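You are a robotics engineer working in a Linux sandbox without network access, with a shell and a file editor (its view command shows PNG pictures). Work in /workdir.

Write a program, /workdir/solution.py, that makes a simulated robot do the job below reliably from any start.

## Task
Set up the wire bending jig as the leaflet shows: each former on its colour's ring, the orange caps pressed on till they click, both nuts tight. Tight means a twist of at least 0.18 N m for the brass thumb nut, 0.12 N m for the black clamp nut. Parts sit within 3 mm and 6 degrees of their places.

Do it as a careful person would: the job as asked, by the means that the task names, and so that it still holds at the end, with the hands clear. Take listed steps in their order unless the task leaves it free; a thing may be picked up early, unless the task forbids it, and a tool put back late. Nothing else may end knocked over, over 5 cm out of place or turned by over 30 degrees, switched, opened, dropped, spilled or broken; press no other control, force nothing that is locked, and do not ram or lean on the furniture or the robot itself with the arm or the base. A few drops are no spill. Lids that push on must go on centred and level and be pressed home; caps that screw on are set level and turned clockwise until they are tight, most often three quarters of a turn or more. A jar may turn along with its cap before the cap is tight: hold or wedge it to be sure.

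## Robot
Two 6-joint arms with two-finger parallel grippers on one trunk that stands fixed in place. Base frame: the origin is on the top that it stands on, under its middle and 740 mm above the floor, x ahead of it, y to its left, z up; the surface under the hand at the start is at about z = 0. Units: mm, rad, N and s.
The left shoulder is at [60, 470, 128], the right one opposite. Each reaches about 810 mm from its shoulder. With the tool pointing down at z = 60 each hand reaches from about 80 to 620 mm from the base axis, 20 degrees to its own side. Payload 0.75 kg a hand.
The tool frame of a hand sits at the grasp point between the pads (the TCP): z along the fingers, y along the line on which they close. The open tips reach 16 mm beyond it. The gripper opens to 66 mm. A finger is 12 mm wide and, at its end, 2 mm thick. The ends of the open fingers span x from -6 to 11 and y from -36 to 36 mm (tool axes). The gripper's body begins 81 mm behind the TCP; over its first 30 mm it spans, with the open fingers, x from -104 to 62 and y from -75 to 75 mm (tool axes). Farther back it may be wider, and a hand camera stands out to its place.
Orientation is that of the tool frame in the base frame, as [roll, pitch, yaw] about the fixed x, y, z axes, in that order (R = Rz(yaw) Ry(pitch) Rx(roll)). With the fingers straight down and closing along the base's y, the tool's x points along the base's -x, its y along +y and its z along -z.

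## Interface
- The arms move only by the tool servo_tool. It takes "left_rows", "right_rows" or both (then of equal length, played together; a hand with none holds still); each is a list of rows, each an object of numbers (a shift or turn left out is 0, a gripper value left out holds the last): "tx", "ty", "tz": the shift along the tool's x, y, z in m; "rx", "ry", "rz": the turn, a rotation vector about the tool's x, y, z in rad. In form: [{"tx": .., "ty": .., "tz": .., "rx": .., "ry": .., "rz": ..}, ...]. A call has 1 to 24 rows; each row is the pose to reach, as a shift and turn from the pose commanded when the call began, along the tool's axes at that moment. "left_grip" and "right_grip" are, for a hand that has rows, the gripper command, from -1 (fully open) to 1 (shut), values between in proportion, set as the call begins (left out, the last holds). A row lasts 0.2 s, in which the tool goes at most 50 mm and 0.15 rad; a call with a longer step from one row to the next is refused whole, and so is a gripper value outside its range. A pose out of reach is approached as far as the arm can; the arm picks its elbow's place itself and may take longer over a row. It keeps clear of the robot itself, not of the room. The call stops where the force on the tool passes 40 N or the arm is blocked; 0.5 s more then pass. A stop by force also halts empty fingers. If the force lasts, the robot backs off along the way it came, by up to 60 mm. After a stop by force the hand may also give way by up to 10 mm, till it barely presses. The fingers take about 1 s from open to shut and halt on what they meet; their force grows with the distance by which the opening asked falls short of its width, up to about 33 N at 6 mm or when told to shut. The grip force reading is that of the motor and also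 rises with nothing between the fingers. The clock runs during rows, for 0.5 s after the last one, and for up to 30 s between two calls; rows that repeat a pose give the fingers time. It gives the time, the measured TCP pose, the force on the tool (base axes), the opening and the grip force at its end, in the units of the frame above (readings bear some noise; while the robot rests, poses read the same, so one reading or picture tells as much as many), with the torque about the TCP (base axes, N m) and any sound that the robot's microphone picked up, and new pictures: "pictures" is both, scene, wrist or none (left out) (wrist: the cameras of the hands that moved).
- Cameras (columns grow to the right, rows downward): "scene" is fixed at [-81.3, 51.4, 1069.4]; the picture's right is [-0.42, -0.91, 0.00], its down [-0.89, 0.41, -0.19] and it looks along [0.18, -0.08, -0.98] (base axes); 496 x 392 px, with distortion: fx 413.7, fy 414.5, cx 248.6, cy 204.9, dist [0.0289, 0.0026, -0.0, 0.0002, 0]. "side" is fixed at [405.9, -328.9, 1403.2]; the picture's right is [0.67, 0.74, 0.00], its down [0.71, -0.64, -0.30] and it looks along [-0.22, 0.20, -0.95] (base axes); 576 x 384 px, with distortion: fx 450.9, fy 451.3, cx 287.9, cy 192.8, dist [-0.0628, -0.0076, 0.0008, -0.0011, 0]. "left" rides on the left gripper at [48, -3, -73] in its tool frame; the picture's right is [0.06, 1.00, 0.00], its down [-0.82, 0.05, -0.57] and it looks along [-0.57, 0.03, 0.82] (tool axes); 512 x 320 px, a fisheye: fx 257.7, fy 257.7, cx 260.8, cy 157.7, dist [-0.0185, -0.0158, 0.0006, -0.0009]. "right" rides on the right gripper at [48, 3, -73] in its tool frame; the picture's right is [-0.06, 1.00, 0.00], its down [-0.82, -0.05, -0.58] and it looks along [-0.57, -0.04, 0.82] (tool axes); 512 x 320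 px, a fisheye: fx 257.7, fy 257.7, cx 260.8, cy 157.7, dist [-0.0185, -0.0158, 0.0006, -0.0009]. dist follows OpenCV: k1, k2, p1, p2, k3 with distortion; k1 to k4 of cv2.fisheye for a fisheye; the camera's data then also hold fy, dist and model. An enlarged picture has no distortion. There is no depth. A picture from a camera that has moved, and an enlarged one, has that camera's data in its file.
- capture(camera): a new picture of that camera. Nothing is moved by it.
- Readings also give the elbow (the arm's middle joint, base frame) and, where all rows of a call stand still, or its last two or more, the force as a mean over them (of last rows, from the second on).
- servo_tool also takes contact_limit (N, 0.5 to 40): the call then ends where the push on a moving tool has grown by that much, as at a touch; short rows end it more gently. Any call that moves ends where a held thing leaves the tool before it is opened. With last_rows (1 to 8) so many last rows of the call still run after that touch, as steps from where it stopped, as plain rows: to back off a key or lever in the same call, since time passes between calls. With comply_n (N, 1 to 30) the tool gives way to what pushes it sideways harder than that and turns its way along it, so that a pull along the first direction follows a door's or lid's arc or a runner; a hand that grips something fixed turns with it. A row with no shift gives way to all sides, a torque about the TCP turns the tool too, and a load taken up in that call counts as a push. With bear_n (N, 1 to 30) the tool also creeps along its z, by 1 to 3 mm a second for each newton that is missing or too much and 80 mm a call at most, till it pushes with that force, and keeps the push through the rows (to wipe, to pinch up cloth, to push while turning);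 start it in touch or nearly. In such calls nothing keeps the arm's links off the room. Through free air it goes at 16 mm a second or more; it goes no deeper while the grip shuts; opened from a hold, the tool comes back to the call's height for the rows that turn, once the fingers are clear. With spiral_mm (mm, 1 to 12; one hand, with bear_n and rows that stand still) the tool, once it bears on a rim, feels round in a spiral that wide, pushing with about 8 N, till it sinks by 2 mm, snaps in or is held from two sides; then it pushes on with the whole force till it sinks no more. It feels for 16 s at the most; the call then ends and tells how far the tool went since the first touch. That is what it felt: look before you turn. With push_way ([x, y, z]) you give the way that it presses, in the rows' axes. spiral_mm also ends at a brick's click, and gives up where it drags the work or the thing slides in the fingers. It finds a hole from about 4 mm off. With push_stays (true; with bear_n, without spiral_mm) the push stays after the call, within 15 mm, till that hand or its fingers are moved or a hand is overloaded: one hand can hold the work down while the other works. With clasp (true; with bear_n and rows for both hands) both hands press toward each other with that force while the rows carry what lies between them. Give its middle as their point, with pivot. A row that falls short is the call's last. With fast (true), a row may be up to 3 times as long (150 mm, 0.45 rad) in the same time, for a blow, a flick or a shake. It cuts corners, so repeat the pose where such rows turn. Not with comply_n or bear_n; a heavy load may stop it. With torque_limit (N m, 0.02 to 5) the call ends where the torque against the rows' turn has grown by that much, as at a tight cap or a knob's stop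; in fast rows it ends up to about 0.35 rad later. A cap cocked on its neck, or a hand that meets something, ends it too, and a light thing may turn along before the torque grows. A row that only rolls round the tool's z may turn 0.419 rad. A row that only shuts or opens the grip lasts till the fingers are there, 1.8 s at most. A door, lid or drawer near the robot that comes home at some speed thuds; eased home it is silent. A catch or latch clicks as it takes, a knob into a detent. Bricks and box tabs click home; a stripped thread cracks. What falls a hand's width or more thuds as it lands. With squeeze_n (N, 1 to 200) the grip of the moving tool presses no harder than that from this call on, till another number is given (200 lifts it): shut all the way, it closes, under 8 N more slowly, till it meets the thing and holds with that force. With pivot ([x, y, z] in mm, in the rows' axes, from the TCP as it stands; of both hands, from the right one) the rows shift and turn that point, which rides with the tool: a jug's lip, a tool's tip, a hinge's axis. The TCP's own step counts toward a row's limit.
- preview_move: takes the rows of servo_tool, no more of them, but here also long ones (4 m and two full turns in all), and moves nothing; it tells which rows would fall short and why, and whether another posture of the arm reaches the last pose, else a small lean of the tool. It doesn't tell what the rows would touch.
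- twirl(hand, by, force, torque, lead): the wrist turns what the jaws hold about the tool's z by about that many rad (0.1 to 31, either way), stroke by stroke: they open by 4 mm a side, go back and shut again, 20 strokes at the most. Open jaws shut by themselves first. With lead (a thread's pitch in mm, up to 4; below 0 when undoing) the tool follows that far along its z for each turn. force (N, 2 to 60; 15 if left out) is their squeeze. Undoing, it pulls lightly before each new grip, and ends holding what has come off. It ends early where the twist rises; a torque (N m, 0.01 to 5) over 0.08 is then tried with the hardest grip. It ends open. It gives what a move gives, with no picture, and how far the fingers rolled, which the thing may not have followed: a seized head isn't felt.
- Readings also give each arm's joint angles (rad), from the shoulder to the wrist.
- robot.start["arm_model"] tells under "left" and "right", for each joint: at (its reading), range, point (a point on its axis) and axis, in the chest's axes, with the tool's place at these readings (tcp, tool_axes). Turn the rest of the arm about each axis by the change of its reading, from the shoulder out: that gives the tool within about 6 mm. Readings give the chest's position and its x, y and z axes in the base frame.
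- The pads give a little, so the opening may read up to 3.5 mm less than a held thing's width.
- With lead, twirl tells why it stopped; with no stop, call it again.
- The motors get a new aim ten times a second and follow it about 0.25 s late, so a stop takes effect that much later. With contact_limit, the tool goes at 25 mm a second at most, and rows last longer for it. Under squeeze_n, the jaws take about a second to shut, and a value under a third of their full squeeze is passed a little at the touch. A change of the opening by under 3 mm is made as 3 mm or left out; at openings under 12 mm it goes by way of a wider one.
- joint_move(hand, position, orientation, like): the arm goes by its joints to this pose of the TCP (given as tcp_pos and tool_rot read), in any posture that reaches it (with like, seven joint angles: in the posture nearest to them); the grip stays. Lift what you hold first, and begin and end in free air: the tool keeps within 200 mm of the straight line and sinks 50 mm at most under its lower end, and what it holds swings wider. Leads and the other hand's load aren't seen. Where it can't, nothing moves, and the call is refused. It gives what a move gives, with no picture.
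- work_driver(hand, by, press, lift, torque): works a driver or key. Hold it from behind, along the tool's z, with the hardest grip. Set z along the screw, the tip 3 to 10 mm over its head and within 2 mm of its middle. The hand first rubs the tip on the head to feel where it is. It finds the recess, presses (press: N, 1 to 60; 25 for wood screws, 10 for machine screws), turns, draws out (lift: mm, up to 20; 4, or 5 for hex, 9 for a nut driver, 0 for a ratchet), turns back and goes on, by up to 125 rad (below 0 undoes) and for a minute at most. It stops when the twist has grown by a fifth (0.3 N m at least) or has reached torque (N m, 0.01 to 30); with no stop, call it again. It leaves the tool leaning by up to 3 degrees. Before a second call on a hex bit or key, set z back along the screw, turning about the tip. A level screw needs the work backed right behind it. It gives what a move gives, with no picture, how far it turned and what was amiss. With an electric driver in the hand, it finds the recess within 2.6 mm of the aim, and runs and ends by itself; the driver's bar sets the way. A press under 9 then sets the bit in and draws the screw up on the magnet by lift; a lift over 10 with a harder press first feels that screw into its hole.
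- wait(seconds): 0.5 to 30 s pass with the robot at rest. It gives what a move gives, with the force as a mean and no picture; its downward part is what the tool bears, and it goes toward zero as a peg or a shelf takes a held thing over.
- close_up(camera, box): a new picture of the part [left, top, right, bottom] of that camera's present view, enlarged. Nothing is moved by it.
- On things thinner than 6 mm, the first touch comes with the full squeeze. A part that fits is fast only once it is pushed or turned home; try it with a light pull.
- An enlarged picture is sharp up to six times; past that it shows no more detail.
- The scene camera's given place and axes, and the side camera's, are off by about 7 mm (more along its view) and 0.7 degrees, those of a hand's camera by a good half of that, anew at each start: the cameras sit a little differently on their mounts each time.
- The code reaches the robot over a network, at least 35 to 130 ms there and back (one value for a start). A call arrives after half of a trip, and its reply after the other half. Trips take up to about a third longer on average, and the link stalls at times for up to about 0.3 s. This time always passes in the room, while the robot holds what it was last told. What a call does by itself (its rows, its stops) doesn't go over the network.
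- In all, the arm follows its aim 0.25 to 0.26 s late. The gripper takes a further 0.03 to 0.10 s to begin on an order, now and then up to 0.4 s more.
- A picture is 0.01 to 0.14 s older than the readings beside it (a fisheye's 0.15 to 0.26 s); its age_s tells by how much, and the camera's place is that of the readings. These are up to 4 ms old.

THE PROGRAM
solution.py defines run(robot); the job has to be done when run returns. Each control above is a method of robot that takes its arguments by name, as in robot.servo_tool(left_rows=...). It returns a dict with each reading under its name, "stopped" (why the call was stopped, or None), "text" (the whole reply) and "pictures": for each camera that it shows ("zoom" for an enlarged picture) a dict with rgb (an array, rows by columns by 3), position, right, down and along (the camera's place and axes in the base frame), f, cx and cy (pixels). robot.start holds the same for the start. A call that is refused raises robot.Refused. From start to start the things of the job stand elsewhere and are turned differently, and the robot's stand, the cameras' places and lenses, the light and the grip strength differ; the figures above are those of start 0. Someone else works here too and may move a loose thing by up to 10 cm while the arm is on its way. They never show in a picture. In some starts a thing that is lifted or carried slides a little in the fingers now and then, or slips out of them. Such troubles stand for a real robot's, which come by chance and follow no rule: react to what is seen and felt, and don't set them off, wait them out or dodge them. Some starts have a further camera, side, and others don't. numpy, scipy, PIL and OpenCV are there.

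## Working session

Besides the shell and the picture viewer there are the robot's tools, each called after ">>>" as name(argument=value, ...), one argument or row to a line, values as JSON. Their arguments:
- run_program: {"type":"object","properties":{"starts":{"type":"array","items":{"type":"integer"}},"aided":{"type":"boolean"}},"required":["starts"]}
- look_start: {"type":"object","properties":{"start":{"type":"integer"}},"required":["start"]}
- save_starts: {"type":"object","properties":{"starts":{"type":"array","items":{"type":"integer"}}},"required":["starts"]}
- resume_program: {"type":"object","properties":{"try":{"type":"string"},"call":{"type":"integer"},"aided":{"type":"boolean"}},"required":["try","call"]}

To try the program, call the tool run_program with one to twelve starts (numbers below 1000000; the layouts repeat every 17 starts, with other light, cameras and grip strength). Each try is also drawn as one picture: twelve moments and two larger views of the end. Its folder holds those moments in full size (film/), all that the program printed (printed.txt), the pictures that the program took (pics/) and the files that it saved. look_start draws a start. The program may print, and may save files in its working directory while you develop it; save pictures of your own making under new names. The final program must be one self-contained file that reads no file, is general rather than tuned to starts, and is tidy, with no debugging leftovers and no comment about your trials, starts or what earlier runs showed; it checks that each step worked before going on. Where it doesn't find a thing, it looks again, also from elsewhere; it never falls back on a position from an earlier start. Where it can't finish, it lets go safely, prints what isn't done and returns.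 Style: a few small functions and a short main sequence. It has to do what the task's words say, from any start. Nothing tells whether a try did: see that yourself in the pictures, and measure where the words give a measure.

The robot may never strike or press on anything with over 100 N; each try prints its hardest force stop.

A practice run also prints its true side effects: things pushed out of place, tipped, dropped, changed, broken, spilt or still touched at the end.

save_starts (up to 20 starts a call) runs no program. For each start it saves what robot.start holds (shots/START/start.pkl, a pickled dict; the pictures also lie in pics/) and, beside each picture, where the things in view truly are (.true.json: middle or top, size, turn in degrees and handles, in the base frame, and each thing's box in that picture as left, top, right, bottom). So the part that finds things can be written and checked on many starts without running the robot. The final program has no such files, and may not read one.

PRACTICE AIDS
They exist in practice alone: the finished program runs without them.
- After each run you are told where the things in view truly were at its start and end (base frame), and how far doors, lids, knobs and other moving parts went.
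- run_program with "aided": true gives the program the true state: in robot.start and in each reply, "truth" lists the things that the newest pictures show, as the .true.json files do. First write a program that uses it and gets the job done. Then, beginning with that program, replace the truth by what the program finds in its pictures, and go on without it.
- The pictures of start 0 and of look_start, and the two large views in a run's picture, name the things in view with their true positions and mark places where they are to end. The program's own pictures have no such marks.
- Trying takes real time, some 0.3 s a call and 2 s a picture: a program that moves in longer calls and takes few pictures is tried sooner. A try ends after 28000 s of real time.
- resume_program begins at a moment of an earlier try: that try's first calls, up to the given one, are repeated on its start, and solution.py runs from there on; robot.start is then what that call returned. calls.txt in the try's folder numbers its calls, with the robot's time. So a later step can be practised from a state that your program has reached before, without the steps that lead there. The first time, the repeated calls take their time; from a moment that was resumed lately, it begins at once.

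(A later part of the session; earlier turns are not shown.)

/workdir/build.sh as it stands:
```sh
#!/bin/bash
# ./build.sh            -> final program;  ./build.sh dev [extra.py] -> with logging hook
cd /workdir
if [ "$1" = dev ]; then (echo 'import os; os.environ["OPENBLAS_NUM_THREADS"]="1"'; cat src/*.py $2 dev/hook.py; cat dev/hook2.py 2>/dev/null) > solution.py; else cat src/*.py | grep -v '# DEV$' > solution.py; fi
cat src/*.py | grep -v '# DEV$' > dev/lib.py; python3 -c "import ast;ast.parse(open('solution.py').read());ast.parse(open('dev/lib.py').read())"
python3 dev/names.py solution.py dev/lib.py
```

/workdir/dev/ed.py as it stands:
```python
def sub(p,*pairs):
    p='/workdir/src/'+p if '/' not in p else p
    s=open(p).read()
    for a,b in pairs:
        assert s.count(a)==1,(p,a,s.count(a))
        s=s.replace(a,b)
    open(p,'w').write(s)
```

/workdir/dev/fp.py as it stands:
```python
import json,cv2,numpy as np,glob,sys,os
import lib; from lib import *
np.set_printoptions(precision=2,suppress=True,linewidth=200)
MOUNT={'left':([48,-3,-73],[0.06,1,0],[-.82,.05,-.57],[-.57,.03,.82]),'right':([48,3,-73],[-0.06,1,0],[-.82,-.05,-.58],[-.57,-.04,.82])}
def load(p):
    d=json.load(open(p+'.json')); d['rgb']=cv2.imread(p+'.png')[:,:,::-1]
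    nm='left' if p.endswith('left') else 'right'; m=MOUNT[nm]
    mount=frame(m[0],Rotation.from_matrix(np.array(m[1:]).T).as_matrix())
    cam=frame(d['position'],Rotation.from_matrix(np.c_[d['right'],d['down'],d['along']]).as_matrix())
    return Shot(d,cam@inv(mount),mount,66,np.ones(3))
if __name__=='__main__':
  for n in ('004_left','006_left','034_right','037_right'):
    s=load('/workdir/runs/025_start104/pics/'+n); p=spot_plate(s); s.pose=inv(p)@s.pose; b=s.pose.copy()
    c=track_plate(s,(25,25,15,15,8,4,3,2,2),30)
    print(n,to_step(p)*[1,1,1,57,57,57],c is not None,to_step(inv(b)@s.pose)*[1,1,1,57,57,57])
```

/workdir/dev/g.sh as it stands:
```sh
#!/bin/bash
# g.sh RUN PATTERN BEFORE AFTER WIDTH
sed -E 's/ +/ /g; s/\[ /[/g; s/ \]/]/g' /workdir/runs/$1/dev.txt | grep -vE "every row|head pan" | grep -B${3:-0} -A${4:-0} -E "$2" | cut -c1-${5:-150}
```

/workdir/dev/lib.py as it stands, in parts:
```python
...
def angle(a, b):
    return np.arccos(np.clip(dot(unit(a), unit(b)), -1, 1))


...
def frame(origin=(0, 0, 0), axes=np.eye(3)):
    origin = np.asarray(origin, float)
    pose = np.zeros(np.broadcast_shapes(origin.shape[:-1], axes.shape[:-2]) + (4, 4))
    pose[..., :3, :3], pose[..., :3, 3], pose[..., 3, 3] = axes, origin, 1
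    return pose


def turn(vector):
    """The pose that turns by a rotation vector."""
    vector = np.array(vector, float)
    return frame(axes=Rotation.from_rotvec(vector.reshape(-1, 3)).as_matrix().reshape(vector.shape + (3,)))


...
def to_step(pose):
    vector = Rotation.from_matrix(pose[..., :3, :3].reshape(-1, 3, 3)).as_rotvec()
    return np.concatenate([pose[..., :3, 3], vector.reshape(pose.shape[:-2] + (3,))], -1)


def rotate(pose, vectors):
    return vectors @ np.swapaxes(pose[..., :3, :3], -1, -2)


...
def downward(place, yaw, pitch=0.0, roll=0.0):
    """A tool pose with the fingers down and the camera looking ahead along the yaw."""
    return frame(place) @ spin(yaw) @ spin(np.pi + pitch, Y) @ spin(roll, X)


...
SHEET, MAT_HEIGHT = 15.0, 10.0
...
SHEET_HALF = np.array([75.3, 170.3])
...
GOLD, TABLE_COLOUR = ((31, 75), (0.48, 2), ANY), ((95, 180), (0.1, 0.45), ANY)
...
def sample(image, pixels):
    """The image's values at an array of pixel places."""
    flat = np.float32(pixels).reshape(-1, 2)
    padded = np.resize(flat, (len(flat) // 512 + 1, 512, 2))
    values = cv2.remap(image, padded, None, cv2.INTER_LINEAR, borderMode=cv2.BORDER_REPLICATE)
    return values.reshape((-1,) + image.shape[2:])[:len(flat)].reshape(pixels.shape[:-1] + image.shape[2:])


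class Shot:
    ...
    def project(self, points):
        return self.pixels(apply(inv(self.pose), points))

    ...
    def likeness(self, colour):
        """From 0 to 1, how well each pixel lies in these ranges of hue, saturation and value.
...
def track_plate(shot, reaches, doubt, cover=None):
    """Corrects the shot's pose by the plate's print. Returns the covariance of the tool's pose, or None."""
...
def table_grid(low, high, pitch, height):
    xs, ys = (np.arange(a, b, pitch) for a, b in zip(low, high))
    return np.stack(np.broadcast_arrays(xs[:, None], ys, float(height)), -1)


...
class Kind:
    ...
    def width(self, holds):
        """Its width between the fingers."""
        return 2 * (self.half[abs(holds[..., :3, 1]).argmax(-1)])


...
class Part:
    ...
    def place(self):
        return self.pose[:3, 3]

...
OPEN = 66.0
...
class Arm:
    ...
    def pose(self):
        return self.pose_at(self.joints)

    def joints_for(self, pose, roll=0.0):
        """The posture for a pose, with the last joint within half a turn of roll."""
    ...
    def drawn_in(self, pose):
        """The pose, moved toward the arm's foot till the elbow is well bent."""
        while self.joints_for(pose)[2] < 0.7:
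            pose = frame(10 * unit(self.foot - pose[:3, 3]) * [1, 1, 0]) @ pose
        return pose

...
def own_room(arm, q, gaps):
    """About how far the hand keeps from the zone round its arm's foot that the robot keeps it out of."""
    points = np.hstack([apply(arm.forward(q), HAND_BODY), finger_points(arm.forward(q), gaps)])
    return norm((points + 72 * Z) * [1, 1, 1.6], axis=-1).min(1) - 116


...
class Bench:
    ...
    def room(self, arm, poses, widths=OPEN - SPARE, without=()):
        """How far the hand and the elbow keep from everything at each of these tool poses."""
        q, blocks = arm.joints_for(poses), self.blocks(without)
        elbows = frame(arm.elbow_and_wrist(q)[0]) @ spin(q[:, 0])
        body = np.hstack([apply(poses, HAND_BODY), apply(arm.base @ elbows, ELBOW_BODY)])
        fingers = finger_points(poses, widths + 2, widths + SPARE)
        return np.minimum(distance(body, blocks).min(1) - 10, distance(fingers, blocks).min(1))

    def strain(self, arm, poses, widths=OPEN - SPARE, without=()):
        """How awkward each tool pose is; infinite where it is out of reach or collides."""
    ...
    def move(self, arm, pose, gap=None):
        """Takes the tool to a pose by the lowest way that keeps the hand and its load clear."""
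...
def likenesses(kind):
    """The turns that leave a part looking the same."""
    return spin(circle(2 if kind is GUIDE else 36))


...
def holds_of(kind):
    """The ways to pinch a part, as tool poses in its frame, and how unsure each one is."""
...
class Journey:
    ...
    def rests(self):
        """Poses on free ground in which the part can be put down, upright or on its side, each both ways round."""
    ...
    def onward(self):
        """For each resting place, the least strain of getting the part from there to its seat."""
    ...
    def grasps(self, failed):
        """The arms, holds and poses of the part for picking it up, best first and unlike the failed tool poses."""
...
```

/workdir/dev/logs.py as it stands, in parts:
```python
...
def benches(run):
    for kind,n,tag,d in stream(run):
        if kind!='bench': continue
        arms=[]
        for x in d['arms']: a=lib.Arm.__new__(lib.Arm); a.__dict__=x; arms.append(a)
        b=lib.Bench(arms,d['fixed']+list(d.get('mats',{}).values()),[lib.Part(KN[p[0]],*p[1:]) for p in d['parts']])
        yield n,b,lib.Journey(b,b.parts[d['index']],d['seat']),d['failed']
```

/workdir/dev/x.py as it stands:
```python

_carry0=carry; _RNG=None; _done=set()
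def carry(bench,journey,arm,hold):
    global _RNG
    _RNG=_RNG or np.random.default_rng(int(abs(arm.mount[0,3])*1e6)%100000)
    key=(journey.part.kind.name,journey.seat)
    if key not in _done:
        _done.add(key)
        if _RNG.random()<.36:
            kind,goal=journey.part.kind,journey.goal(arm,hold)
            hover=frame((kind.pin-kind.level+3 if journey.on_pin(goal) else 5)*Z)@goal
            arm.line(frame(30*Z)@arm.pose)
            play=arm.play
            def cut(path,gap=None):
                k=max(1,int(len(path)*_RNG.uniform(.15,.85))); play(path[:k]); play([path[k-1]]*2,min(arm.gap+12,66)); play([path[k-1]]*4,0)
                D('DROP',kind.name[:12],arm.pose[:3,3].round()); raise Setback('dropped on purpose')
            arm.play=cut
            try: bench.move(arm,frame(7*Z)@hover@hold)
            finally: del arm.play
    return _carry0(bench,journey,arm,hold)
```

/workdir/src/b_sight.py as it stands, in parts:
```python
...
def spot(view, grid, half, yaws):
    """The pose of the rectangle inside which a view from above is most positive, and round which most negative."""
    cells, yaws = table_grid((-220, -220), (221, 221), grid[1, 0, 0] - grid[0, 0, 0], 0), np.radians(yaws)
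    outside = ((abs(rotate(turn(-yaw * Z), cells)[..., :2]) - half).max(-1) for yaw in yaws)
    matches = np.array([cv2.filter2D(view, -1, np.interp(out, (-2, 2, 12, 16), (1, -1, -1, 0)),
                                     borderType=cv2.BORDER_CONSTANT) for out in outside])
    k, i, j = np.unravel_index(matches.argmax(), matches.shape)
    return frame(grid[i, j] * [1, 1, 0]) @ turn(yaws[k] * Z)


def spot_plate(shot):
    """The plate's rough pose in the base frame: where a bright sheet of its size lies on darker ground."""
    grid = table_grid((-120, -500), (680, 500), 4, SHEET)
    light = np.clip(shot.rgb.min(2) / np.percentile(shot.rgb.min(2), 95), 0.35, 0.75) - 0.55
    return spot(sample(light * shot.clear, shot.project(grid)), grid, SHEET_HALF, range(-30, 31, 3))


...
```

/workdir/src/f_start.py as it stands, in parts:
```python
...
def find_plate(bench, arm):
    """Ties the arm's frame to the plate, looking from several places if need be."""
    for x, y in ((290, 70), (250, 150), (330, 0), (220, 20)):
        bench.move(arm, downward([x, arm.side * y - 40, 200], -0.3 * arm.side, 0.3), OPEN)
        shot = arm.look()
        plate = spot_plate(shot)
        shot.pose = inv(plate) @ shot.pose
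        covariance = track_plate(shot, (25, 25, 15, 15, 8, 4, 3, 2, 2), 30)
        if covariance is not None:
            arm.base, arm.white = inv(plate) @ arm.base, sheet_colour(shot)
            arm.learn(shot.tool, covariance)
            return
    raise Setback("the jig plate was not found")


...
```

```bash
cd /workdir/dev; cat > fp3.py <<'E'
from fp import *
import pickle,collections,time
files=pickle.load(open('fpfiles.pkl','rb'))
PL={}
for k in range(17):
    for j in glob.glob(f'/workdir/shots/{k}/pics/*.true.json')+glob.glob(f'/workdir/shots/{k}/*.true.json'):
        T=json.load(open(j)); T=T if isinstance(T,list) else T.get('things',T)
        for t in T:
            if 'plate' in t['name']: PL[k]=t
def spots(view, grid, half, yaws, profile):
    cells, yaws = table_grid((-220, -220), (221, 221), grid[1, 0, 0] - grid[0, 0, 0], 0), np.radians(yaws)
    outside = ((abs(rotate(turn(-yaw * Z), cells)[..., :2]) - half).max(-1) for yaw in yaws)
    matches = np.array([cv2.filter2D(view, -1, np.interp(out, *profile), borderType=cv2.BORDER_CONSTANT) for out in outside])
    k, i, j = np.unravel_index(matches.argmax(), matches.shape)
    return frame(grid[i, j] * [1, 1, 0]) @ turn(yaws[k] * Z), matches.max(0)
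def A(shot,profile,mode):
    grid = table_grid((-120, -500), (680, 500), 4, SHEET)
    light = np.clip(shot.rgb.min(2) / np.percentile(shot.rgb.min(2), 95), *mode[:2]) - mode[2]
    return spots(sample(light * shot.clear, shot.project(grid)), grid, SHEET_HALF, range(-30, 31, 3),profile)+(grid,)
V={'old':(((-2,2,12,16),(1,-1,-1,0)),(.35,.75,.55)),
   'wide':(((-2,2,30,40),(1,-1,-1,0)),(.35,.75,.55)),
   'hi':(((-2,2,12,16),(1,-1,-1,0)),(.6,.9,.75)),
   'hiwide':(((-2,2,30,40),(1,-1,-1,0)),(.6,.9,.75)),
   'hiedge':(((-30,-20,-2,2,20,30),(.3,1,1,-1,-1,0)),(.6,.9,.75)),
   'midedge':(((-30,-20,-2,2,20,30),(.3,1,1,-1,-1,0)),(.5,.9,.7))}
if __name__=='__main__':
  print({k:(v.get('centre') or v.get('middle'),v.get('turn')) for k,v in PL.items()})
  res=collections.defaultdict(list)
  seen=set()
  for f in files:
    n=int(f.split('/')[3].split('start')[1]); s=load(f); key=(n,f[-4:],round(s.pose[0,3]/20))
    if key in seen: continue
    seen.add(key)
    c=np.array(PL[n%17].get('centre') or PL[n%17].get('middle'))[:2]
    for v,a in V.items():
        p,m,grid=A(s,*a); near=norm(grid[...,:2]-c,axis=-1)<60
        res[v].append((m[near].max()/m[~near].max(),f[14:]))
  for v,r in res.items():
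    r.sort(); print(v,len(r),sum(x[0]<1 for x in r),[(round(float(a),2),b) for a,b in r[:3]],np.percentile([x[0] for x in r],[10,50]))
E
time python3 fp3.py
```

```text
{0: ([230.0, -5.0, 35.0], None), 1: ([230.0, -55.0, 35.0], None), 2: ([330.0, -5.0, 35.0], None), 3: ([280.0, -105.0, 35.0], None), 4: ([280.0, -5.0, 35.0], None), 5: ([230.0, -5.0, 35.0], None), 6: ([330.0, -5.0, 35.0], None), 7: ([230.0, -105.0, 35.0], None), 8: ([230.0, -5.0, 35.0], None), 9: ([230.0, -105.0, 35.0], None), 10: ([330.0, -105.0, 35.0], None), 11: ([230.0, -5.0, 35.0], None), 12: ([330.0, -5.0, 35.0], None), 13: ([280.0, -105.0, 35.0], None), 14: ([230.0, -5.0, 35.0], None), 15: ([330.0, -5.0, 35.0], None), 16: ([330.0, -5.0, 35.0], None)}
old 138 13 [(0.61, '015_start13/pics/006_left'), (0.69, '021_start36/pics/035_right'), (0.73, '009_start3/pics/006_left')] [1.01 1.16]
wide 138 6 [(0.76, '021_start36/pics/035_right'), (0.78, '015_start13/pics/006_left'), (0.83, '021_start36/pics/032_right')] [1.06 1.29]
hi 138 1 [(0.79, '015_start13/pics/006_left'), (1.01, '015_start5/pics/037_right'), (1.04, '021_start36/pics/035_right')] [1.14 1.3 ]
hiwide 138 0 [(1.01, '020_start46/pics/032_right'), (1.01, '018_start29/pics/032_right'), (1.02, '009_start3/pics/011_left')] [1.13 1.3 ]
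hiedge 138 0 [(1.05, '009_start3/pics/011_left'), (1.05, '015_start12/pics/032_right'), (1.05, '018_start29/pics/032_right')] [1.18 1.37]
midedge 138 0 [(1.04, '021_start36/pics/035_right'), (1.05, '015_start12/pics/032_right'), (1.05, '018_start29/pics/032_right')] [1.18 1.37]
real	1m46.169s
user	1m45.599s
sys	0m0.532s
```

```bash
cd /workdir/dev; cat > fp4.py <<'E'
from fp3 import *
def A(shot,profile,mode):
    grid = table_grid((-120, -500), (680, 500), 5, SHEET)
    if mode=='table': light=.5-shot.likeness(TABLE_COLOUR)
    elif mode=='log': light=np.log(shot.rgb.min(2)+.1); light-=np.percentile(light,95)-.3
    else: light = np.clip(shot.rgb.min(2) / np.percentile(shot.rgb.min(2), 95), *mode[:2]) - mode[2]
    return spots(sample(light * shot.clear, shot.project(grid)), grid, SHEET_HALF, range(-21, 22, 3),profile)+(grid,)
V={'hiedge0':(((-30,-20,-2,2,20,30),(0,1,1,-1,-1,0)),(.6,.9,.75)),
   'midedge0':(((-30,-20,-2,2,20,30),(0,1,1,-1,-1,0)),(.45,.85,.65)),
   'midedge.1':(((-25,-12,-2,2,12,25),(.1,1,1,-1,-1,0)),(.5,.9,.7)),
   'narrow':(((-16,-10,-2,2,10,16),(0,1,1,-1,-1,0)),(.4,.9,.65)),
   'log':(((-25,-12,-2,2,12,25),(0,1,1,-1,-1,0)),'log')}
res=collections.defaultdict(list)
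seen=set()
for f in files:
    n=int(f.split('/')[3].split('start')[1]); s=load(f); key=(n,f[-4:],round(s.pose[0,3]/20))
    if key in seen: continue
    seen.add(key)
    c=np.array(PL[n%17].get('centre') or PL[n%17].get('middle'))[:2]
    for v,a in V.items():
        p,m,grid=A(s,*a); near=norm(grid[...,:2]-c,axis=-1)<60
        res[v].append((m[near].max()/m[~near].max(),f[14:].replace('pics/','').replace('start',''),(grid[~near][m[~near].argmax()][:2]-c).tolist(),(grid[near][m[near].argmax()][:2]-c).tolist()))
for v,r in res.items():
    r.sort(); print(v,len(r),sum(x[0]<1 for x in r),np.percentile([x[0] for x in r],[10,50]),*[(round(float(a[0]),2),*a[1:]) for a in r[:3]],sep='\n  ')
E
time python3 fp4.py
```

```text
hiedge0
  138
  0
  [1.18 1.38]
  (1.04, '015_12/032_right', [10.0, -60.0], [10.0, -20.0])
  (1.05, '009_3/011_left', [0.0, 60.0], [-5.0, 5.0])
  (1.07, '018_29/032_right', [5.0, -75.0], [5.0, -30.0])
midedge0
  138
  0
  [1.19 1.4 ]
  (1.0, '021_36/035_right', [210.0, -120.0], [5.0, -5.0])
  (1.06, '015_12/032_right', [10.0, -65.0], [10.0, -20.0])
  (1.06, '009_3/011_left', [0.0, 60.0], [-5.0, 5.0])
midedge.1
  138
  1
  [1.2  1.39]
  (0.99, '021_36/035_right', [210.0, -120.0], [5.0, -5.0])
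  (1.05, '009_3/011_left', [0.0, 60.0], [-5.0, 5.0])
  (1.05, '015_12/032_right', [10.0, -65.0], [10.0, -15.0])
narrow
  138
  3
  [1.21 1.37]
  (0.88, '025_104/037_right', [215.0, -115.0], [10.0, -5.0])
  (0.91, '021_36/035_right', [210.0, -120.0], [5.0, -5.0])
  (1.0, '015_2/035_right', [210.0, -115.0], [5.0, -5.0])
log
  138
  1
  [1.18 1.37]
  (0.96, '020_34/032_right', [235.0, -325.0], [-15.0, 5.0])
  (1.04, '025_102/032_right', [230.0, -320.0], [-20.0, 10.0])
  (1.06, '009_0/032_right', [230.0, -325.0], [-10.0, 5.0])
real	0m47.990s
user	0m47.985s
sys	0m0.184s
```

```bash
cd /workdir/dev; cat > fp5.py <<'E'
from fp3 import *
def A(shot,profile,mode):
    grid = table_grid((0, -500), (540, 500), 4, SHEET)
    light = np.clip(shot.rgb.min(2) / np.percentile(shot.rgb.min(2), 95), *mode[:2]) - mode[2]
    return spots(sample(light * shot.clear, shot.project(grid)), grid, SHEET_HALF, range(-21, 22, 3),profile)+(grid,)
V={'hiedge0':(((-30,-20,-2,2,20,30),(0,1,1,-1,-1,0)),(.6,.9,.75)),
   'hiwide':(((-2,2,30,40),(1,-1,-1,0)),(.6,.9,.75)),
   'hiwide2':(((-2,2,30,40),(1,-1,-1,0)),(.55,.85,.7)),
   'hiedge12':(((-30,-20,-2,2,12,16),(0,1,1,-1,-1,0)),(.6,.9,.75)),
   }
res=collections.defaultdict(list); ok=collections.Counter()
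seen=set()
for f in files:
    n=int(f.split('/')[3].split('start')[1]); s=load(f); key=(n,f[-4:],round(s.pose[0,3]/20))
    if key in seen: continue
    seen.add(key); P=s.pose
    c=np.array(PL[n%17].get('centre') or PL[n%17].get('middle'))[:2]
    for v,a in V.items():
        s.pose=P
        p,m,grid=A(s,*a); near=norm(grid[...,:2]-c,axis=-1)<120
        res[v].append((m[near].max()/m[~near].max(),f[14:].replace('pics/','').replace('start',''),(grid[~near][m[~near].argmax()][:2]-c).tolist(),(grid[near][m[near].argmax()][:2]-c).tolist()))
        s.pose=inv(p)@P; ok[v]+=track_plate(s,(25,25,15,15,8,4,3,2,2),30) is not None
for v,r in res.items():
    r.sort(); print(v,len(r),ok[v],sum(x[0]<1 for x in r),np.percentile([x[0] for x in r],[10,50]),*[(round(float(a[0]),2),*a[1:]) for a in r[:3]])
E
time python3 fp5.py
```

```text
hiedge0 138 138 0 [1.34 1.61] (1.12, '015_12/032_right', [10.0, -123.0], [10.0, -19.0]) (1.13, '020_46/032_right', [10.0, -123.0], [14.0, -27.0]) (1.16, '018_29/032_right', [2.0, -123.0], [6.0, -31.0])
hiwide 138 138 0 [1.33 1.67] (1.13, '020_46/032_right', [10.0, -123.0], [14.0, -35.0]) (1.15, '015_12/032_right', [10.0, -123.0], [10.0, -19.0]) (1.16, '025_108/032_right', [14.0, -123.0], [14.0, -7.0])
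hiwide2 138 138 0 [1.32 1.67] (1.12, '020_46/032_right', [10.0, -123.0], [14.0, -35.0]) (1.14, '015_12/032_right', [10.0, -123.0], [10.0, -19.0]) (1.15, '020_40/032_right', [6.0, -123.0], [6.0, -11.0])
hiedge12 138 138 0 [1.48 1.71] (1.23, '021_36/035_right', [206.0, -119.0], [6.0, -7.0]) (1.32, '015_12/032_right', [10.0, -123.0], [10.0, -19.0]) (1.33, '020_46/032_right', [10.0, -123.0], [14.0, -27.0])
real	1m25.824s
user	1m25.856s
sys	0m0.140s
```

```bash
cd /workdir; cat runs/025_start103/printed.txt | head -3; ls runs/025_start103/pics | tail -6; tail -30 runs/025_start103/calls.txt | tr '\n' ';'; wc -l runs/025_start103/calls.txt; grep -c preview runs/025_start103/calls.txt
```

```text
Trying the black clamp nut again: no way was found to take it.
Trying the black clamp nut again: no way was found to take it.
Trying the black clamp nut again: no way was found to take it.
178_zoom.json
178_zoom.png
186_zoom.json
186_zoom.png
188_zoom.json
188_zoom.png
132 256.5 s close_up;133 269.8 s servo_tool;134 269.9 s preview_move;135 270.0 s preview_move;136 270.1 s preview_move;137 270.3 s preview_move;138 272.0 s servo_tool;139 272.1 s close_up;140 276.3 s servo_tool;141 276.4 s close_up;142 288.3 s servo_tool;143 288.4 s preview_move;144 288.6 s preview_move;145 288.7 s preview_move;146 288.8 s preview_move;147 290.8 s servo_tool;148 290.9 s close_up;149 295.0 s servo_tool;150 295.1 s close_up;151 306.8 s servo_tool;152 306.9 s preview_move;153 307.1 s preview_move;154 307.2 s preview_move;155 307.4 s preview_move;156 309.1 s servo_tool;157 309.2 s close_up;158 313.4 s servo_tool;159 313.5 s close_up;160 328.7 s servo_tool;161 332.3 s servo_tool;161 runs/025_start103/calls.txt
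28
```

```bash
cd /workdir/dev; cat ed.py; python3 - <<'E'
from ed import sub
sub('b_sight.py',
 ('''np.interp(out, (-2, 2, 12, 16), (1, -1, -1, 0)),''','''np.interp(out, (-30, -20, -2, 2, 12, 16), (0, 1, 1, -1, -1, 0)),'''),
 ('''"""The pose of the rectangle inside which a view from above is most positive, and round which most negative."""''',
  '''"""The pose of the rectangle across whose border a view from above falls off most, going outward."""'''),
 ('table_grid((-120, -500), (680, 500), 4, SHEET)','table_grid((0, -500), (540, 500), 4, SHEET)'),
 ('0.35, 0.75) - 0.55','0.6, 0.9) - 0.75'))
sub('f_start.py',
 ('bench.move(arm, downward([x, arm.side * y - 40, 200], -0.3 * arm.side, 0.3), OPEN)','bench.move(arm, arm.drawn_in(downward([x, arm.side * y - 40, 200], -0.3 * arm.side, 0.3)), OPEN)'))
E
echo 'ORDER=KINDS[:2]' > x.py; sed -i '1i\\' x.py; cd ..; ./build.sh dev dev/x.py; python3 -c "
import cv2,numpy as np
P='runs/025_start103/pics/'
ims=[cv2.resize(cv2.imread(P+n+'.png'),(400,400)) for n in ('186_zoom','188_zoom')]
cv2.imwrite('dev/v.png',np.hstack(ims))"
```

```text
def sub(p,*pairs):
    p='/workdir/src/'+p if '/' not in p else p
    s=open(p).read()
    for a,b in pairs:
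        assert s.count(a)==1,(p,a,s.count(a))
        s=s.replace(a,b)
    open(p,'w').write(s)
```

View /workdir/dev/v.png

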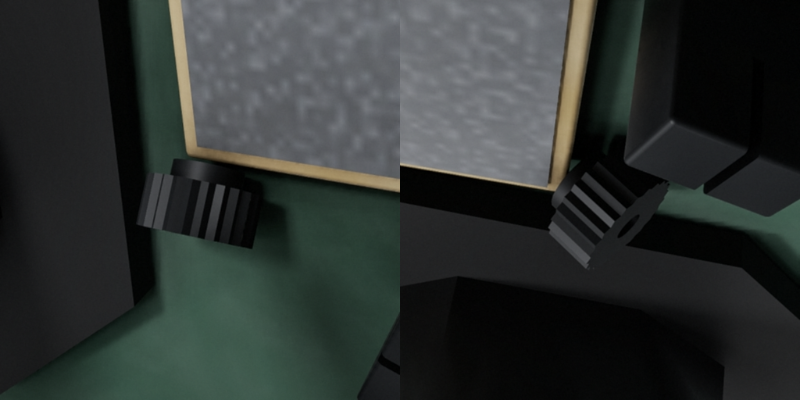

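>>> run_program(
  starts=[103,104,106],
  aided=true,
)

```text
start 103: the program ran to its end; ended at 418 s after 222 calls; force stops 0; side effects: none; picture: runs/026_start103/film.png
truly, at the start (base frame, mm): wire jig plate middle [230.0, -55.0, 35.0], turned -90.0 degrees; gold wire spool middle [318.0, 313.0, 25.0], turned -90.0 degrees; brown brake disc middle [320.0, 247.0, 15.0], turned -90.0 degrees; steel roller middle [263.0, 376.0, 7.0], turned 81.0 degrees; steel roller middle [170.0, 321.0, 12.0], turned 4.0 degrees; steel roller middle [262.0, 195.0, 17.0], turned -90.0 degrees; red former middle [360.0, -303.0, 17.0], turned -91.0 degrees; yellow former middle [315.0, -366.0, 20.0], turned -87.0 degrees; green former middle [336.0, -468.0, 16.0], turned -144.0 degrees; blue former middle [247.0, -297.0, 20.0], turned -87.0 degrees; purple former middle [379.0, -429.0, 10.0], turned -176.0 degrees; slotted wire guide middle [237.0, -485.0, 16.0], turned -16.0 degrees; brass thumb nut middle [320.0, 187.0, 18.0], turned -90.0 degrees; orange axle cap middle [331.0, 372.0, 8.0], turned 53.0 degrees; orange axle cap middle [376.0, 202.0, 9.0], turned -85.0 degrees; orange axle cap middle [219.0, 333.0, 18.0], turned -51.0 degrees
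truly, at the end (base frame, mm): wire jig plate middle [230.0, -55.0, 35.0], turned -90.0 degrees; gold wire spool middle [318.0, 313.0, 25.0], turned -90.0 degrees; brown brake disc middle [320.0, 247.0, 15.0], turned -90.0 degrees; steel roller middle [263.0, 376.0, 7.0], turned 81.0 degrees; steel roller middle [170.0, 321.0, 12.0], turned 4.0 degrees; steel roller middle [262.0, 195.0, 17.0], turned -90.0 degrees; red former middle [360.0, -303.0, 17.0], turned -91.0 degrees; yellow former middle [315.0, -366.0, 20.0], turned -87.0 degrees; green former middle [336.0, -468.0, 16.0], turned -144.0 degrees; blue former middle [247.0, -297.0, 20.0], turned -87.0 degrees; purple former middle [379.0, -429.0, 10.0], turned -176.0 degrees; slotted wire guide middle [190.0, 43.0, 32.0], turned -90.0 degrees; brass thumb nut middle [320.0, 187.0, 18.0], turned -90.0 degrees; orange axle cap middle [331.0, 372.0, 8.0], turned 53.0 degrees; orange axle cap middle [376.0, 202.0, 9.0], turned -85.0 degrees; orange axle cap middle [219.0, 333.0, 18.0], turned -51.0 degrees
Trying the black clamp nut again: no way was found to take it.
Trying the black clamp nut again: no way was found to take it.
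Trying the black clamp nut again: no way was found to take it.
Trying the black clamp nut again: no way was found to take it.
Trying the black clamp nut again: no way was found to take it.
Trying the black clamp nut again: no way was found to take it.
Trying the black clamp nut again: no way was found to take it.
Trying the black clamp nut again: no way was found to take it.
Trying the black clamp nut again: no way was found to take it.
Trying the black clamp nut again: no way was found to take it.
GIVEN UP the black clamp nut could not be fitted
The jig is set up.
real 411 cpu 136 pics 75

start 104: the program ran to its end; ended at 532 s after 234 calls; force stops 0; side effects: none; picture: runs/026_start104/film.png
truly, at the start (base frame, mm): wire jig plate middle [330.0, -5.0, 35.0], turned -90.0 degrees; gold wire spool middle [479.0, 426.0, 15.0], turned 92.0 degrees; brown brake disc middle [275.0, 426.0, 5.0], turned -88.0 degrees; steel roller middle [321.0, 427.0, 7.0], turned 64.0 degrees; steel roller middle [424.0, 360.0, 17.0], turned -62.0 degrees; steel roller middle [456.0, 237.0, 17.0], turned -174.0 degrees; red former middle [420.0, -253.0, 20.0], turned -90.0 degrees; yellow former middle [422.0, -323.0, 20.0], turned -90.0 degrees; green former middle [448.0, -402.0, 20.0], turned -161.0 degrees; blue former middle [365.0, -411.0, 20.0], turned 1.0 degrees; purple former middle [487.0, -357.0, 9.0], turned 94.0 degrees; slotted wire guide middle [310.0, -280.0, 26.0], turned 0.0 degrees; brass thumb nut middle [481.0, 301.0, 8.0], turned 25.0 degrees; orange axle cap middle [411.0, 416.0, 8.0], turned 47.0 degrees; orange axle cap middle [417.0, 242.0, 18.0], turned 163.0 degrees; orange axle cap middle [371.0, 423.0, 8.0], turned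 -25.0 degrees
truly, at the end (base frame, mm): wire jig plate middle [330.0, -5.0, 35.0], turned -90.0 degrees; gold wire spool middle [479.0, 426.0, 15.0], turned 92.0 degrees; brown brake disc middle [275.0, 426.0, 5.0], turned -88.0 degrees; steel roller middle [321.0, 427.0, 7.0], turned 64.0 degrees; steel roller middle [424.0, 360.0, 17.0], turned -62.0 degrees; steel roller middle [456.0, 237.0, 17.0], turned -174.0 degrees; red former middle [420.0, -253.0, 20.0], turned -90.0 degrees; yellow former middle [422.0, -323.0, 20.0], turned -90.0 degrees; green former middle [448.0, -402.0, 20.0], turned -161.0 degrees; blue former middle [365.0, -411.0, 20.0], turned 1.0 degrees; purple former middle [487.0, -357.0, 9.0], turned 94.0 degrees; slotted wire guide middle [290.0, 93.0, 32.0], turned 90.0 degrees; brass thumb nut middle [481.0, 301.0, 8.0], turned 25.0 degrees; orange axle cap middle [411.0, 416.0, 8.0], turned 47.0 degrees; orange axle cap middle [417.0, 242.0, 18.0], turned 163.0 degrees; orange axle cap middle [371.0, 423.0, 8.0], turned -25.0 degrees
The jig is set up.
real 399 cpu 20 pics 54

start 106: the program ran to its end; ended at 790 s after 351 calls; force stops 0; side effects: none; picture: runs/026_start106/film.png
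truly, at the start (base frame, mm): wire jig plate middle [280.0, -5.0, 35.0], turned -90.0 degrees; gold wire spool middle [398.0, 422.0, 21.0], turned 74.0 degrees; brown brake disc middle [370.0, 297.0, 15.0], turned -90.0 degrees; steel roller middle [214.0, 411.0, 7.0], turned -97.0 degrees; steel roller middle [313.0, 381.0, 17.0], turned 91.0 degrees; steel roller middle [312.0, 245.0, 17.0], turned -90.0 degrees; red former middle [428.0, -284.0, 16.0], turned -5.0 degrees; yellow former middle [372.0, -323.0, 20.0], turned -90.0 degrees; green former middle [418.0, -392.0, 17.0], turned 127.0 degrees; blue former middle [308.0, -250.0, 20.0], turned -90.0 degrees; purple former middle [367.0, -431.0, 10.0], turned 114.0 degrees; slotted wire guide middle [372.0, -180.0, 7.0], turned 82.0 degrees; brass thumb nut middle [370.0, 237.0, 18.0], turned -90.0 degrees; orange axle cap middle [217.0, 371.0, 8.0], turned -113.0 degrees; orange axle cap middle [260.0, 305.0, 18.0], turned -90.0 degrees; orange axle cap middle [434.0, 304.0, 8.0], turned -67.0 degrees
truly, at the end (base frame, mm): wire jig plate middle [280.0, -5.0, 35.0], turned -90.0 degrees; gold wire spool middle [398.0, 422.0, 21.0], turned 74.0 degrees; brown brake disc middle [370.0, 297.0, 15.0], turned -90.0 degrees; steel roller middle [214.0, 411.0, 7.0], turned -97.0 degrees; steel roller middle [313.0, 381.0, 17.0], turned 91.0 degrees; steel roller middle [312.0, 245.0, 17.0], turned -90.0 degrees; red former middle [428.0, -284.0, 16.0], turned -5.0 degrees; yellow former middle [372.0, -323.0, 20.0], turned -90.0 degrees; green former middle [418.0, -392.0, 17.0], turned 127.0 degrees; blue former middle [308.0, -250.0, 20.0], turned -90.0 degrees; purple former middle [367.0, -431.0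, 10.0], turned 114.0 degrees; slotted wire guide middle [240.0, 93.0, 32.0], turned -90.0 degrees; brass thumb nut middle [370.0, 237.0, 18.0], turned -90.0 degrees; orange axle cap middle [217.0, 371.0, 8.0], turned -113.0 degrees; orange axle cap middle [260.0, 305.0, 18.0], turned -90.0 degrees; orange axle cap middle [434.0, 304.0, 8.0], turned -67.0 degrees
Trying the black clamp nut again: it is no longer where it was.
The jig is set up.
real 604 cpu 91 pics 83
```

```bash
cd /workdir/dev; ./g.sh 026_start103 "part black|survey|preview" 0 0 260 | head -14; echo; for r in 020_start35 019_start18 023_start1; do ./g.sh $r "part black" 0 3 200 | head -5; done; echo; ./g.sh 026_start106 "=====|part |grasp |goal|SETB|resight" 0 0 170 | head -50
```

```text
[64 94s #31] survey [('red fo', 130, -248, 0.43), ('purple', 150, -373, 0.37), ('blue f', 17, -242, 0.36), ('green ', 106, -414, 0.34), ('yellow', 86, -311, 0.32), ('black ', -45, -420, 0.28), ('slotte', 7, -428, 0.23)] hints [('black ', 200, -278, 0.17), ('bl
[83 126s #40] survey [('red fo', 130, -248, 0.43), ('purple', 150, -373, 0.37), ('blue f', 17, -242, 0.36), ('green ', 106, -414, 0.34), ('yellow', 86, -311, 0.32), ('black ', -45, -420, 0.28), ('slotte', 7, -428, 0.23), ('steel ', 32, 248, 0.41), ('steel ', 3
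--
[100 167s #48] survey [('red fo', 130, -248, 0.43), ('purple', 150, -373, 0.37), ('blue f', 17, -242, 0.36), ('green ', 106, -414, 0.34), ('yellow', 86, -311, 0.32), ('steel ', 32, 248, 0.41), ('steel ', 35, 431, 0.4), ('steel ', -60, 376, 0.4), ('brown ', 91,
--
[104 177s #50] part black clamp nut [-46.47 -418.51 11.13] 52 0.35 TRUE
--
[108 195s #52] part black clamp nut [-46.3 -418.66 11.52] 52 0.35 TRUE
[110 210s #52] >> preview_move None ["right hand would fall short: row 9, 10 (row 9: the arm would meet the robot's body; short by 60.0 mm and 0.0 rad; no clear posture reaches the last pose from here)"]
[111 210s #52] >> preview_move None ["right hand would fall short: row 9, 10 (row 9: the arm would meet the robot's body; short by 60.0 mm and 0.0 rad; no clear posture reaches the last pose from here)"]
[112 210s #52] >> preview_move None ["right hand would fall short: row 9, 10 (row 9: the arm would meet the robot's body; short by 57.0 mm and 0.0 rad; no clear posture reaches the last pose from here)"]
[113 210s #52] >> preview_move None ["right hand would fall short: row 9, 10 (row 9: the arm would meet the robot's body; short by 57.0 mm and 0.0 rad; no clear posture reaches the last pose from here)"]
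--
[117 219s #54] part black clamp nut [-46.42 -418.4 11.37] 52 0.34 TRUE

[68 104s #33] part black clamp nut [-46.47 -418.54 11.38] 52 0.31 TRUE
[70 116s #33] >> preview_move None ["right hand would fall short: row 10 (row 10: the arm would meet the robot's body; short by 23.0 mm and 0.0 rad; no clear posture reaches the last pose from here; i
[71 116s #33] >> preview_move None ["right hand would fall short: row 10 (row 10: the arm would meet the robot's body; short by 11.0 mm and 0.0 rad; no clear posture reaches the last pose from here; i
[72 116s #33] >> preview_move None ["right hand would fall short: row 9, 10 (row 9: the arm would meet the robot's body; short by 27.0 mm and 0.0 rad; no clear posture reaches the last pose from here)
--
[68 102s #33] part black clamp nut [-46.27 -418.27 11.54] 52 0.31 TRUE
[70 112s #33] >> preview_move None ["right hand would fall short: row 10 (row 10: the arm would meet the robot's body; short by 23.0 mm and 0.0 rad; no clear posture reaches the last pose from here; i
[71 112s #33] >> preview_move None ["right hand would fall short: row 10 (row 10: the arm would meet the robot's body; short by 9.0 mm and 0.0 rad; no clear posture reaches the last pose from here; it
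[72 112s #33] >> preview_move None ["right hand would fall short: row 9, 10 (row 9: the arm would meet the robot's body; short by 29.0 mm and 0.0 rad; no clear posture reaches the last pose from here)
--

[83 120s #40] ===== black clamp nut
--
[106 184s #50] part black clamp nut [34.18 -400.41 16.72] 0 0.46 TRUE [35. -402. 18.] 0
[109 191s #50] grasp right strain 0.36 lean 0.0 slant 0.0 own 100.33
[110 191s #51] resight 0.04 [0.9 -1.65 0.2]
[112 194s #51] SETBACK it is no longer where it was
--
[132 243s #61] part black clamp nut [89.69 -377.5 16.64] 0 0.44 TRUE
[135 249s #61] grasp right strain 0.32 lean 0.0 slant 0.0 own 152.04
[136 249s #62] resight 0.42 [-1.08 1.04 0.02]
--
[148 267s #65] goal [-56. -148. 28.4] [0. 0. 1.] lean 0.01 strain 0.33 miss [-0.04 0.1 18.52] elbow 1.79
--
[280 626s #66] resight 0.38 [2.03 -1.45 -2.46]
[280 626s #66] ===== slotted wire guide
[284 634s #68] part slotted wire guide [91.31 -174.57 6.65] 91 0.38 TRUE [92. -175. 7.] 90
[287 657s #68] grasp right strain 0.83 lean 9.85 slant 90.0 own 260.25
[288 657s #69] resight 0.41 [0.91 0.34 -0.26]
--
[297 676s #71] goal [-135. -145. 7.] [0.5 -0.87 0.] lean 9.99 strain 0.43 miss [-0.32 0.34 3.55] elbow 2.04
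--
[304 688s #73] part slotted wire guide [-134.24 -143.56 5.99] 90 0.35 TRUE [-136. -142. 7.] 90
[308 716s #73] grasp right strain 3.73 lean 40.13 slant 50.0 own 92.96
[309 716s #74] resight 0.37 [-0.59 0.93 0.04]
--
[318 733s #76] goal [-135. -145. 15.7] [0. 0. 1.] lean 50.0 strain 1.54 miss [-0.32 0.69 4.55] elbow 2.31
--
[325 748s #78] part slotted wire guide [-133.76 -145.89 14.58] 0 0.37 TRUE [-136. -145. 16.] 0
[328 753s #78] grasp right strain 0.31 lean 10.0 slant 10.0 own 147.92
[329 753s #79] resight 0.41 [-1.24 0.29 -0.1]
--
[344 776s #82] goal [-40. 98. 31.6] [0. 0. 1.] lean 10.01 strain 0.77 miss [-0.06 0.12 11.37] elbow 0.68
--
[350 785s #83] resight 0.53 [-0.16 -0.16 -0.91]
```

```bash
cd /workdir/dev; ./g.sh 026_start103 "notthere" 0 0 260 | head -5;  ./g.sh 026_start106 "notthere|survey" 0 0 330 | head -12;  ./g.sh 020_start35 "grasp |goal" 0 0 200 | head -8; ./g.sh 020_start35 "preview" | grep -c preview; ./g.sh 019_start18 "grasp |goal" 0 0 200 | head -8; cat > t15.py <<'E'
from logs import *; from lib import *
np.set_printoptions(precision=2,suppress=True,linewidth=200)
for run in ('026_start103','020_start35','019_start18'):
    n,b,j,failed=next(benches(run))
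    g=j.grasps([]); arm=b.arms[1]
    print(run,n,len(g),'foot',arm.foot,'part',j.part.place,j.part.pose[:3,2],[(p.kind.name[:5],p.place.round()) for p in b.parts if norm(p.place-j.part.place)<100])
    print('  mats',[to_step(x[0]) for x in b.fixed if x[1][0]==90])
    holds,doubts=holds_of(j.part.kind); tools=(j.part.pose@likenesses(j.part.kind))[:,None]@holds
    s=b.strain(arm,tools,j.part.kind.width(holds),[j.part]); print('  finite',np.isfinite(s).sum(),s.min())
    for a,h,p in g[:4]:
        t=p@h; print('   ',t[:3,2],t[:3,1],'room',b.room(a,t[None],24.2,[j.part]),'own',own_room(a,a.joints_for(t)[None],34.2),'slant',np.degrees(angle(h[:3,2],-Z)))
E
python3 t15.py
```

```text
[88 143s #42] notthere black clamp [-45. -420. 10.] 0.26
[64 89s #31] survey [('purple', 86, -425, 0.38), ('red fo', 147, -279, 0.36), ('blue f', 27, -244, 0.35), ('green ', 138, -386, 0.33), ('yellow', 92, -318, 0.23), ('black ', -119, -428, 0.19), ('slotte', 89, -183, 0.17)] hints [('black ', 34, -416, 0.18), ('black ', -55, -181, 0.16)]
[83 120s #40] survey [('purple', 86, -425, 0.38), ('red fo', 147, -279, 0.36), ('blue f', 27, -244, 0.35), ('green ', 138, -386, 0.33), ('yellow', 92, -318, 0.23), ('black ', -119, -428, 0.19), ('slotte', 89, -183, 0.17), ('steel ', -63, 417, 0.59), ('gold w', 119, 428, 0.5), ('steel ', 33, 386, 0.44), ('brown ', 91, 302, 0.43),
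--
[89 138s #42] notthere black clamp [-119. -428. 22.] 0.16
[102 176s #48] survey [('purple', 86, -425, 0.38), ('red fo', 147, -279, 0.36), ('blue f', 27, -244, 0.35), ('green ', 138, -386, 0.33), ('yellow', 92, -318, 0.23), ('steel ', -63, 417, 0.59), ('gold w', 119, 428, 0.5), ('steel ', 33, 386, 0.44), ('brown ', 91, 302, 0.43), ('brass ', 91, 241, 0.42), ('orange', 155, 309, 0.42), (
--
[116 201s #53] notthere black clamp [34. -400. 17.] 0.13
[120 215s #55] notthere black clamp [-242. -368. 13.] 0.13
[128 235s #59] survey [('red fo', 147, -279, 0.36), ('blue f', 27, -244, 0.35), ('steel ', -63, 417, 0.59), ('gold w', 119, 428, 0.5), ('steel ', 33, 386, 0.44), ('brown ', 91, 302, 0.43), ('brass ', 91, 241, 0.42), ('orange', 155, 309, 0.42), ('orange', -61, 376, 0.38), ('steel ', 33, 249, 0.37), ('orange', -19, 310, 0.33), ('s
[79 124s #33] grasp right strain 9.9 lean 43.36 slant 30.0 own 2.71
--
[89 144s #36] goal [-135. -85. 7.5] [0. 0. 1.] lean 30.07 strain 0.63 miss [0.52 -0.9 1.99] elbow 2.06
--
[100 167s #38] grasp right strain 0.31 lean 0.0 slant 0.0 own 144.81
--
[111 182s #42] goal [-56. -148. 28.4] [0. 0. 1.] lean 0.01 strain 0.36 miss [-0. -0.19 18.8] elbow 2.04
--
7
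[81 121s #33] grasp right strain 10.3 lean 44.37 slant 30.0 own 3.55
--
[91 140s #36] goal [-135. -85. 7.5] [0. 0. 1.] lean 30.04 strain 0.63 miss [1.21 0.4 4.24] elbow 2.06
--
[102 160s #38] grasp right strain 0.29 lean 0.0 slant 0.0 own 153.8
--
[113 174s #42] goal [-56. -148. 28.4] [0. 0. 1.] lean 0.01 strain 0.35 miss [0. -0.44 18.88] elbow 2.03
--
026_start103 104 0 foot [-172.23 -412.04  126.09] part [ -46.47 -418.51   11.13] [ 0.06 -0.78  0.62] [('slott', array([   3., -428.,   15.])), ('black', array([ -46., -419.,   11.]))]
  mats [array([  35.  , -309.  ,    0.  ,    0.  ,    0.  ,    0.05]), array([ 39., 311.,   0.,   0.,   0.,   0.])]
  finite 192 9.028897734417582
020_start35 68 150 foot [-172.46 -412.16  126.07] part [ -46.47 -418.54   11.38] [ 0.08 -0.78  0.61] [('slott', array([   7., -428.,   15.])), ('black', array([ -46., -419.,   11.]))]
  mats [array([  33.  , -309.  ,    0.  ,    0.  ,    0.  ,    0.05])]
  finite 236 7.390216377128658
    [-0.32  0.58 -0.75] [ 0.68 -0.41 -0.61] room [3.05] own [-3.37] slant 19.999999999999993
    [-0.43  0.45 -0.78] [-0.68  0.41  0.61] room [1.81] own [-2.43] slant 29.99999999999998
    [-0.29  0.39 -0.87] [-0.89  0.22  0.4 ] room [7.16] own [-8.36] slant 29.99999999999998
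    [-0.23  0.54 -0.81] [-0.89  0.22  0.4 ] room [6.43] own [-8.47] slant 19.999999999999975
019_start18 68 150 foot [-172.64 -411.72  125.9 ] part [ -46.27 -418.27   11.54] [ 0.07 -0.79  0.61] [('slott', array([   6., -429.,   15.])), ('black', array([ -46., -418.,   12.]))]
  mats [array([  33.  , -309.  ,    0.  ,    0.  ,    0.  ,    0.05])]
  finite 218 7.429809234700655
    [-0.33  0.59 -0.74] [ 0.66 -0.42 -0.62] room [2.71] own [-2.68] slant 19.999999999999993
    [-0.44  0.46 -0.77] [-0.66  0.42  0.62] room [1.63] own [-2.09] slant 29.99999999999998
    [-0.23  0.55 -0.8 ] [ 0.88 -0.24 -0.42] room [5.68] own [-8.26] slant 19.999999999999993
    [-0.13  0.67 -0.73] [-0.94  0.14  0.3 ] room [8.36] own [-9.36] slant 9.999999999999975
```

```bash
cd /workdir/dev; cat > t16.py <<'E'
from logs import *; from lib import *
np.set_printoptions(precision=1,suppress=True,linewidth=220)
for run,idx in (('026_start103',0),('026_start103',1),('020_start35',0),('026_start106',2),('026_start106',3)):
    n,b,j,failed=list(benches(run))[idx]
    print(run,n,j.part.kind.name,'spots',j.rests[[0,24],0,:3,3].tolist(),'mid',(b.arms[0].foot+b.arms[1].foot)/2)
    print(j.onward.reshape(4,12))
    arm=b.arms[1]
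    holds,doubts=holds_of(j.part.kind); tools=(j.part.pose@likenesses(j.part.kind))[:,None]@holds
    s=b.strain(arm,tools,j.part.kind.width(holds),[j.part]).min(0)
    sl=np.degrees(angle(holds[:,:3,2],-Z)).round()
    print({int(v):round(float(s[sl==v].min()),1) for v in np.unique(sl) if np.isfinite(s[sl==v].min())})
E
python3 t16.py
```

```text
026_start103 104 black clamp nut spots [[-135.0, -85.0, 7.5], [-135.0, -25.0, 7.5]] mid [-171.9   56.9  126.4]
[[inf inf inf inf inf inf inf inf inf inf inf inf]
 [inf inf inf inf inf inf inf inf inf inf inf inf]
 [inf inf inf inf inf inf inf inf inf inf inf inf]
 [inf inf inf inf inf inf inf inf inf inf inf inf]]
{10: 11.3, 20: 9.0, 30: 10.5, 40: 10.6, 50: 10.1, 60: 9.5, 70: 9.8, 80: 10.6, 90: 15.2}
026_start103 108 black clamp nut spots [[-135.0, -85.0, 7.5], [-135.0, -25.0, 7.5]] mid [-171.9   56.9  126.4]
[[inf inf inf inf inf inf inf inf inf inf inf inf]
 [inf inf inf inf inf inf inf inf inf inf inf inf]
 [inf inf inf inf inf inf inf inf inf inf inf inf]
 [inf inf inf inf inf inf inf inf inf inf inf inf]]
{0: 31.1, 10: 12.0, 20: 7.7, 30: 8.2, 40: 10.9, 50: 10.3, 60: 9.8, 70: 9.8, 80: 10.3, 90: 13.0}
020_start35 68 black clamp nut spots [[-135.0, -85.0, 7.5], [-135.0, -25.0, 7.5]] mid [-172.1   57.   126.2]
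[[ 3.8  3.8  3.6  8.9  3.7  3.6  3.8  3.8  3.6  8.9  3.7  3.6]
 [13.7 11.8 13.5 14.4 13.6 13.5  9.9 10.  10.7 14.7 10.5 10.9]
 [10.7 11.9  9.   inf  8.5  8.2 10.7 11.9  9.   inf  8.5  8.2]
 [16.2 20.1 15.2  inf 14.4 14.3 16.2 10.3 10.4 21.1 13.8 10.5]]
{0: 26.5, 10: 9.6, 20: 7.4, 30: 8.4, 40: 9.9, 50: 8.8, 60: 8.5, 70: 9.2, 80: 9.5, 90: 17.4}
026_start106 284 slotted wire guide spots [[-135.0, -145.0, 15.7], [-135.0, 5.0, 15.7]] mid [-215.5    6.7  126.8]
[[ 4.5  4.4  4.4  4.4  4.4  4.6  4.5  4.4  4.4  4.4  4.4  4.6]
 [15.8 11.5 11.5 11.9 11.7 15.9 15.9 15.9 15.9 16.  15.9 15.9]
 [ 8.7  9.4  9.4  8.7  9.6  9.4  8.7  9.4  9.4  8.7  9.6  9.4]
 [17.1 17.6 11.7 17.2 17.6 11.8 17.6 18.3 19.9  inf 19.4 17.3]]
{90: 0.8}
026_start106 304 slotted wire guide spots [[-135.0, -145.0, 15.7], [-135.0, 5.0, 15.7]] mid [-215.5    6.7  126.8]
[[ 4.5  4.4  4.4  4.4  4.4  4.6  4.5  4.4  4.4  4.4  4.4  4.6]
 [15.8 11.5 11.5 11.9 11.7 15.9 15.9 15.9 15.9 16.  15.9 15.9]
 [ 8.7  9.4  9.4  8.7  9.6  9.4  8.7  9.4  9.4  8.7  9.6  9.4]
 [17.1 17.6 11.7 17.2 17.6 11.8 17.6 18.3 19.9  inf 19.4 17.3]]
{40: 5.9, 50: 3.7, 60: 2.2, 70: 1.2, 80: 0.6, 90: 0.3, 100: 0.6, 110: 1.6}
```

```bash
cd /workdir; python3 - <<'E'
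import json,glob
for r in sorted(glob.glob('/workdir/runs/025*')):
    print(r[-3:],json.load(open(r+'/pics/000_scene.json'))['position'],end='; ')
E
python3 -c "
import cv2,numpy as np,glob
fs=sorted(glob.glob('/workdir/runs/025*/pics/000_side.png'))[:6]
print(fs)
ims=[cv2.resize(cv2.imread(f),(450,300)) for f in fs]
while len(ims)<6: ims.append(0*ims[0])
cv2.imwrite('dev/v.png',np.vstack([np.hstack(ims[:3]),np.hstack(ims[3:])]))"
```

```text
102 [35.9, 872.0, 1100.3]; 103 [-328.5, 505.2, 719.3]; 104 [510.1, 98.6, 1457.8]; 105 [-250.2, 400.3, 799.1]; 106 [331.5, 689.8, 835.8]; 107 [-78.1, 1.7, 657.4]; 108 [472.8, 629.6, 866.7]; 109 [495.6, 962.7, 796.7]; 110 [-85.2, -3.1, 648.8]; 111 [455.5, 568.8, 776.8]; 112 [-108.5, 837.3, 972.1]; 113 [-94.8, -3.4, 639.5]; ['/workdir/runs/025_start102/pics/000_side.png', '/workdir/runs/025_start103/pics/000_side.png', '/workdir/runs/025_start104/pics/000_side.png', '/workdir/runs/025_start105/pics/000_side.png', '/workdir/runs/025_start106/pics/000_side.png', '/workdir/runs/025_start107/pics/000_side.png']
```

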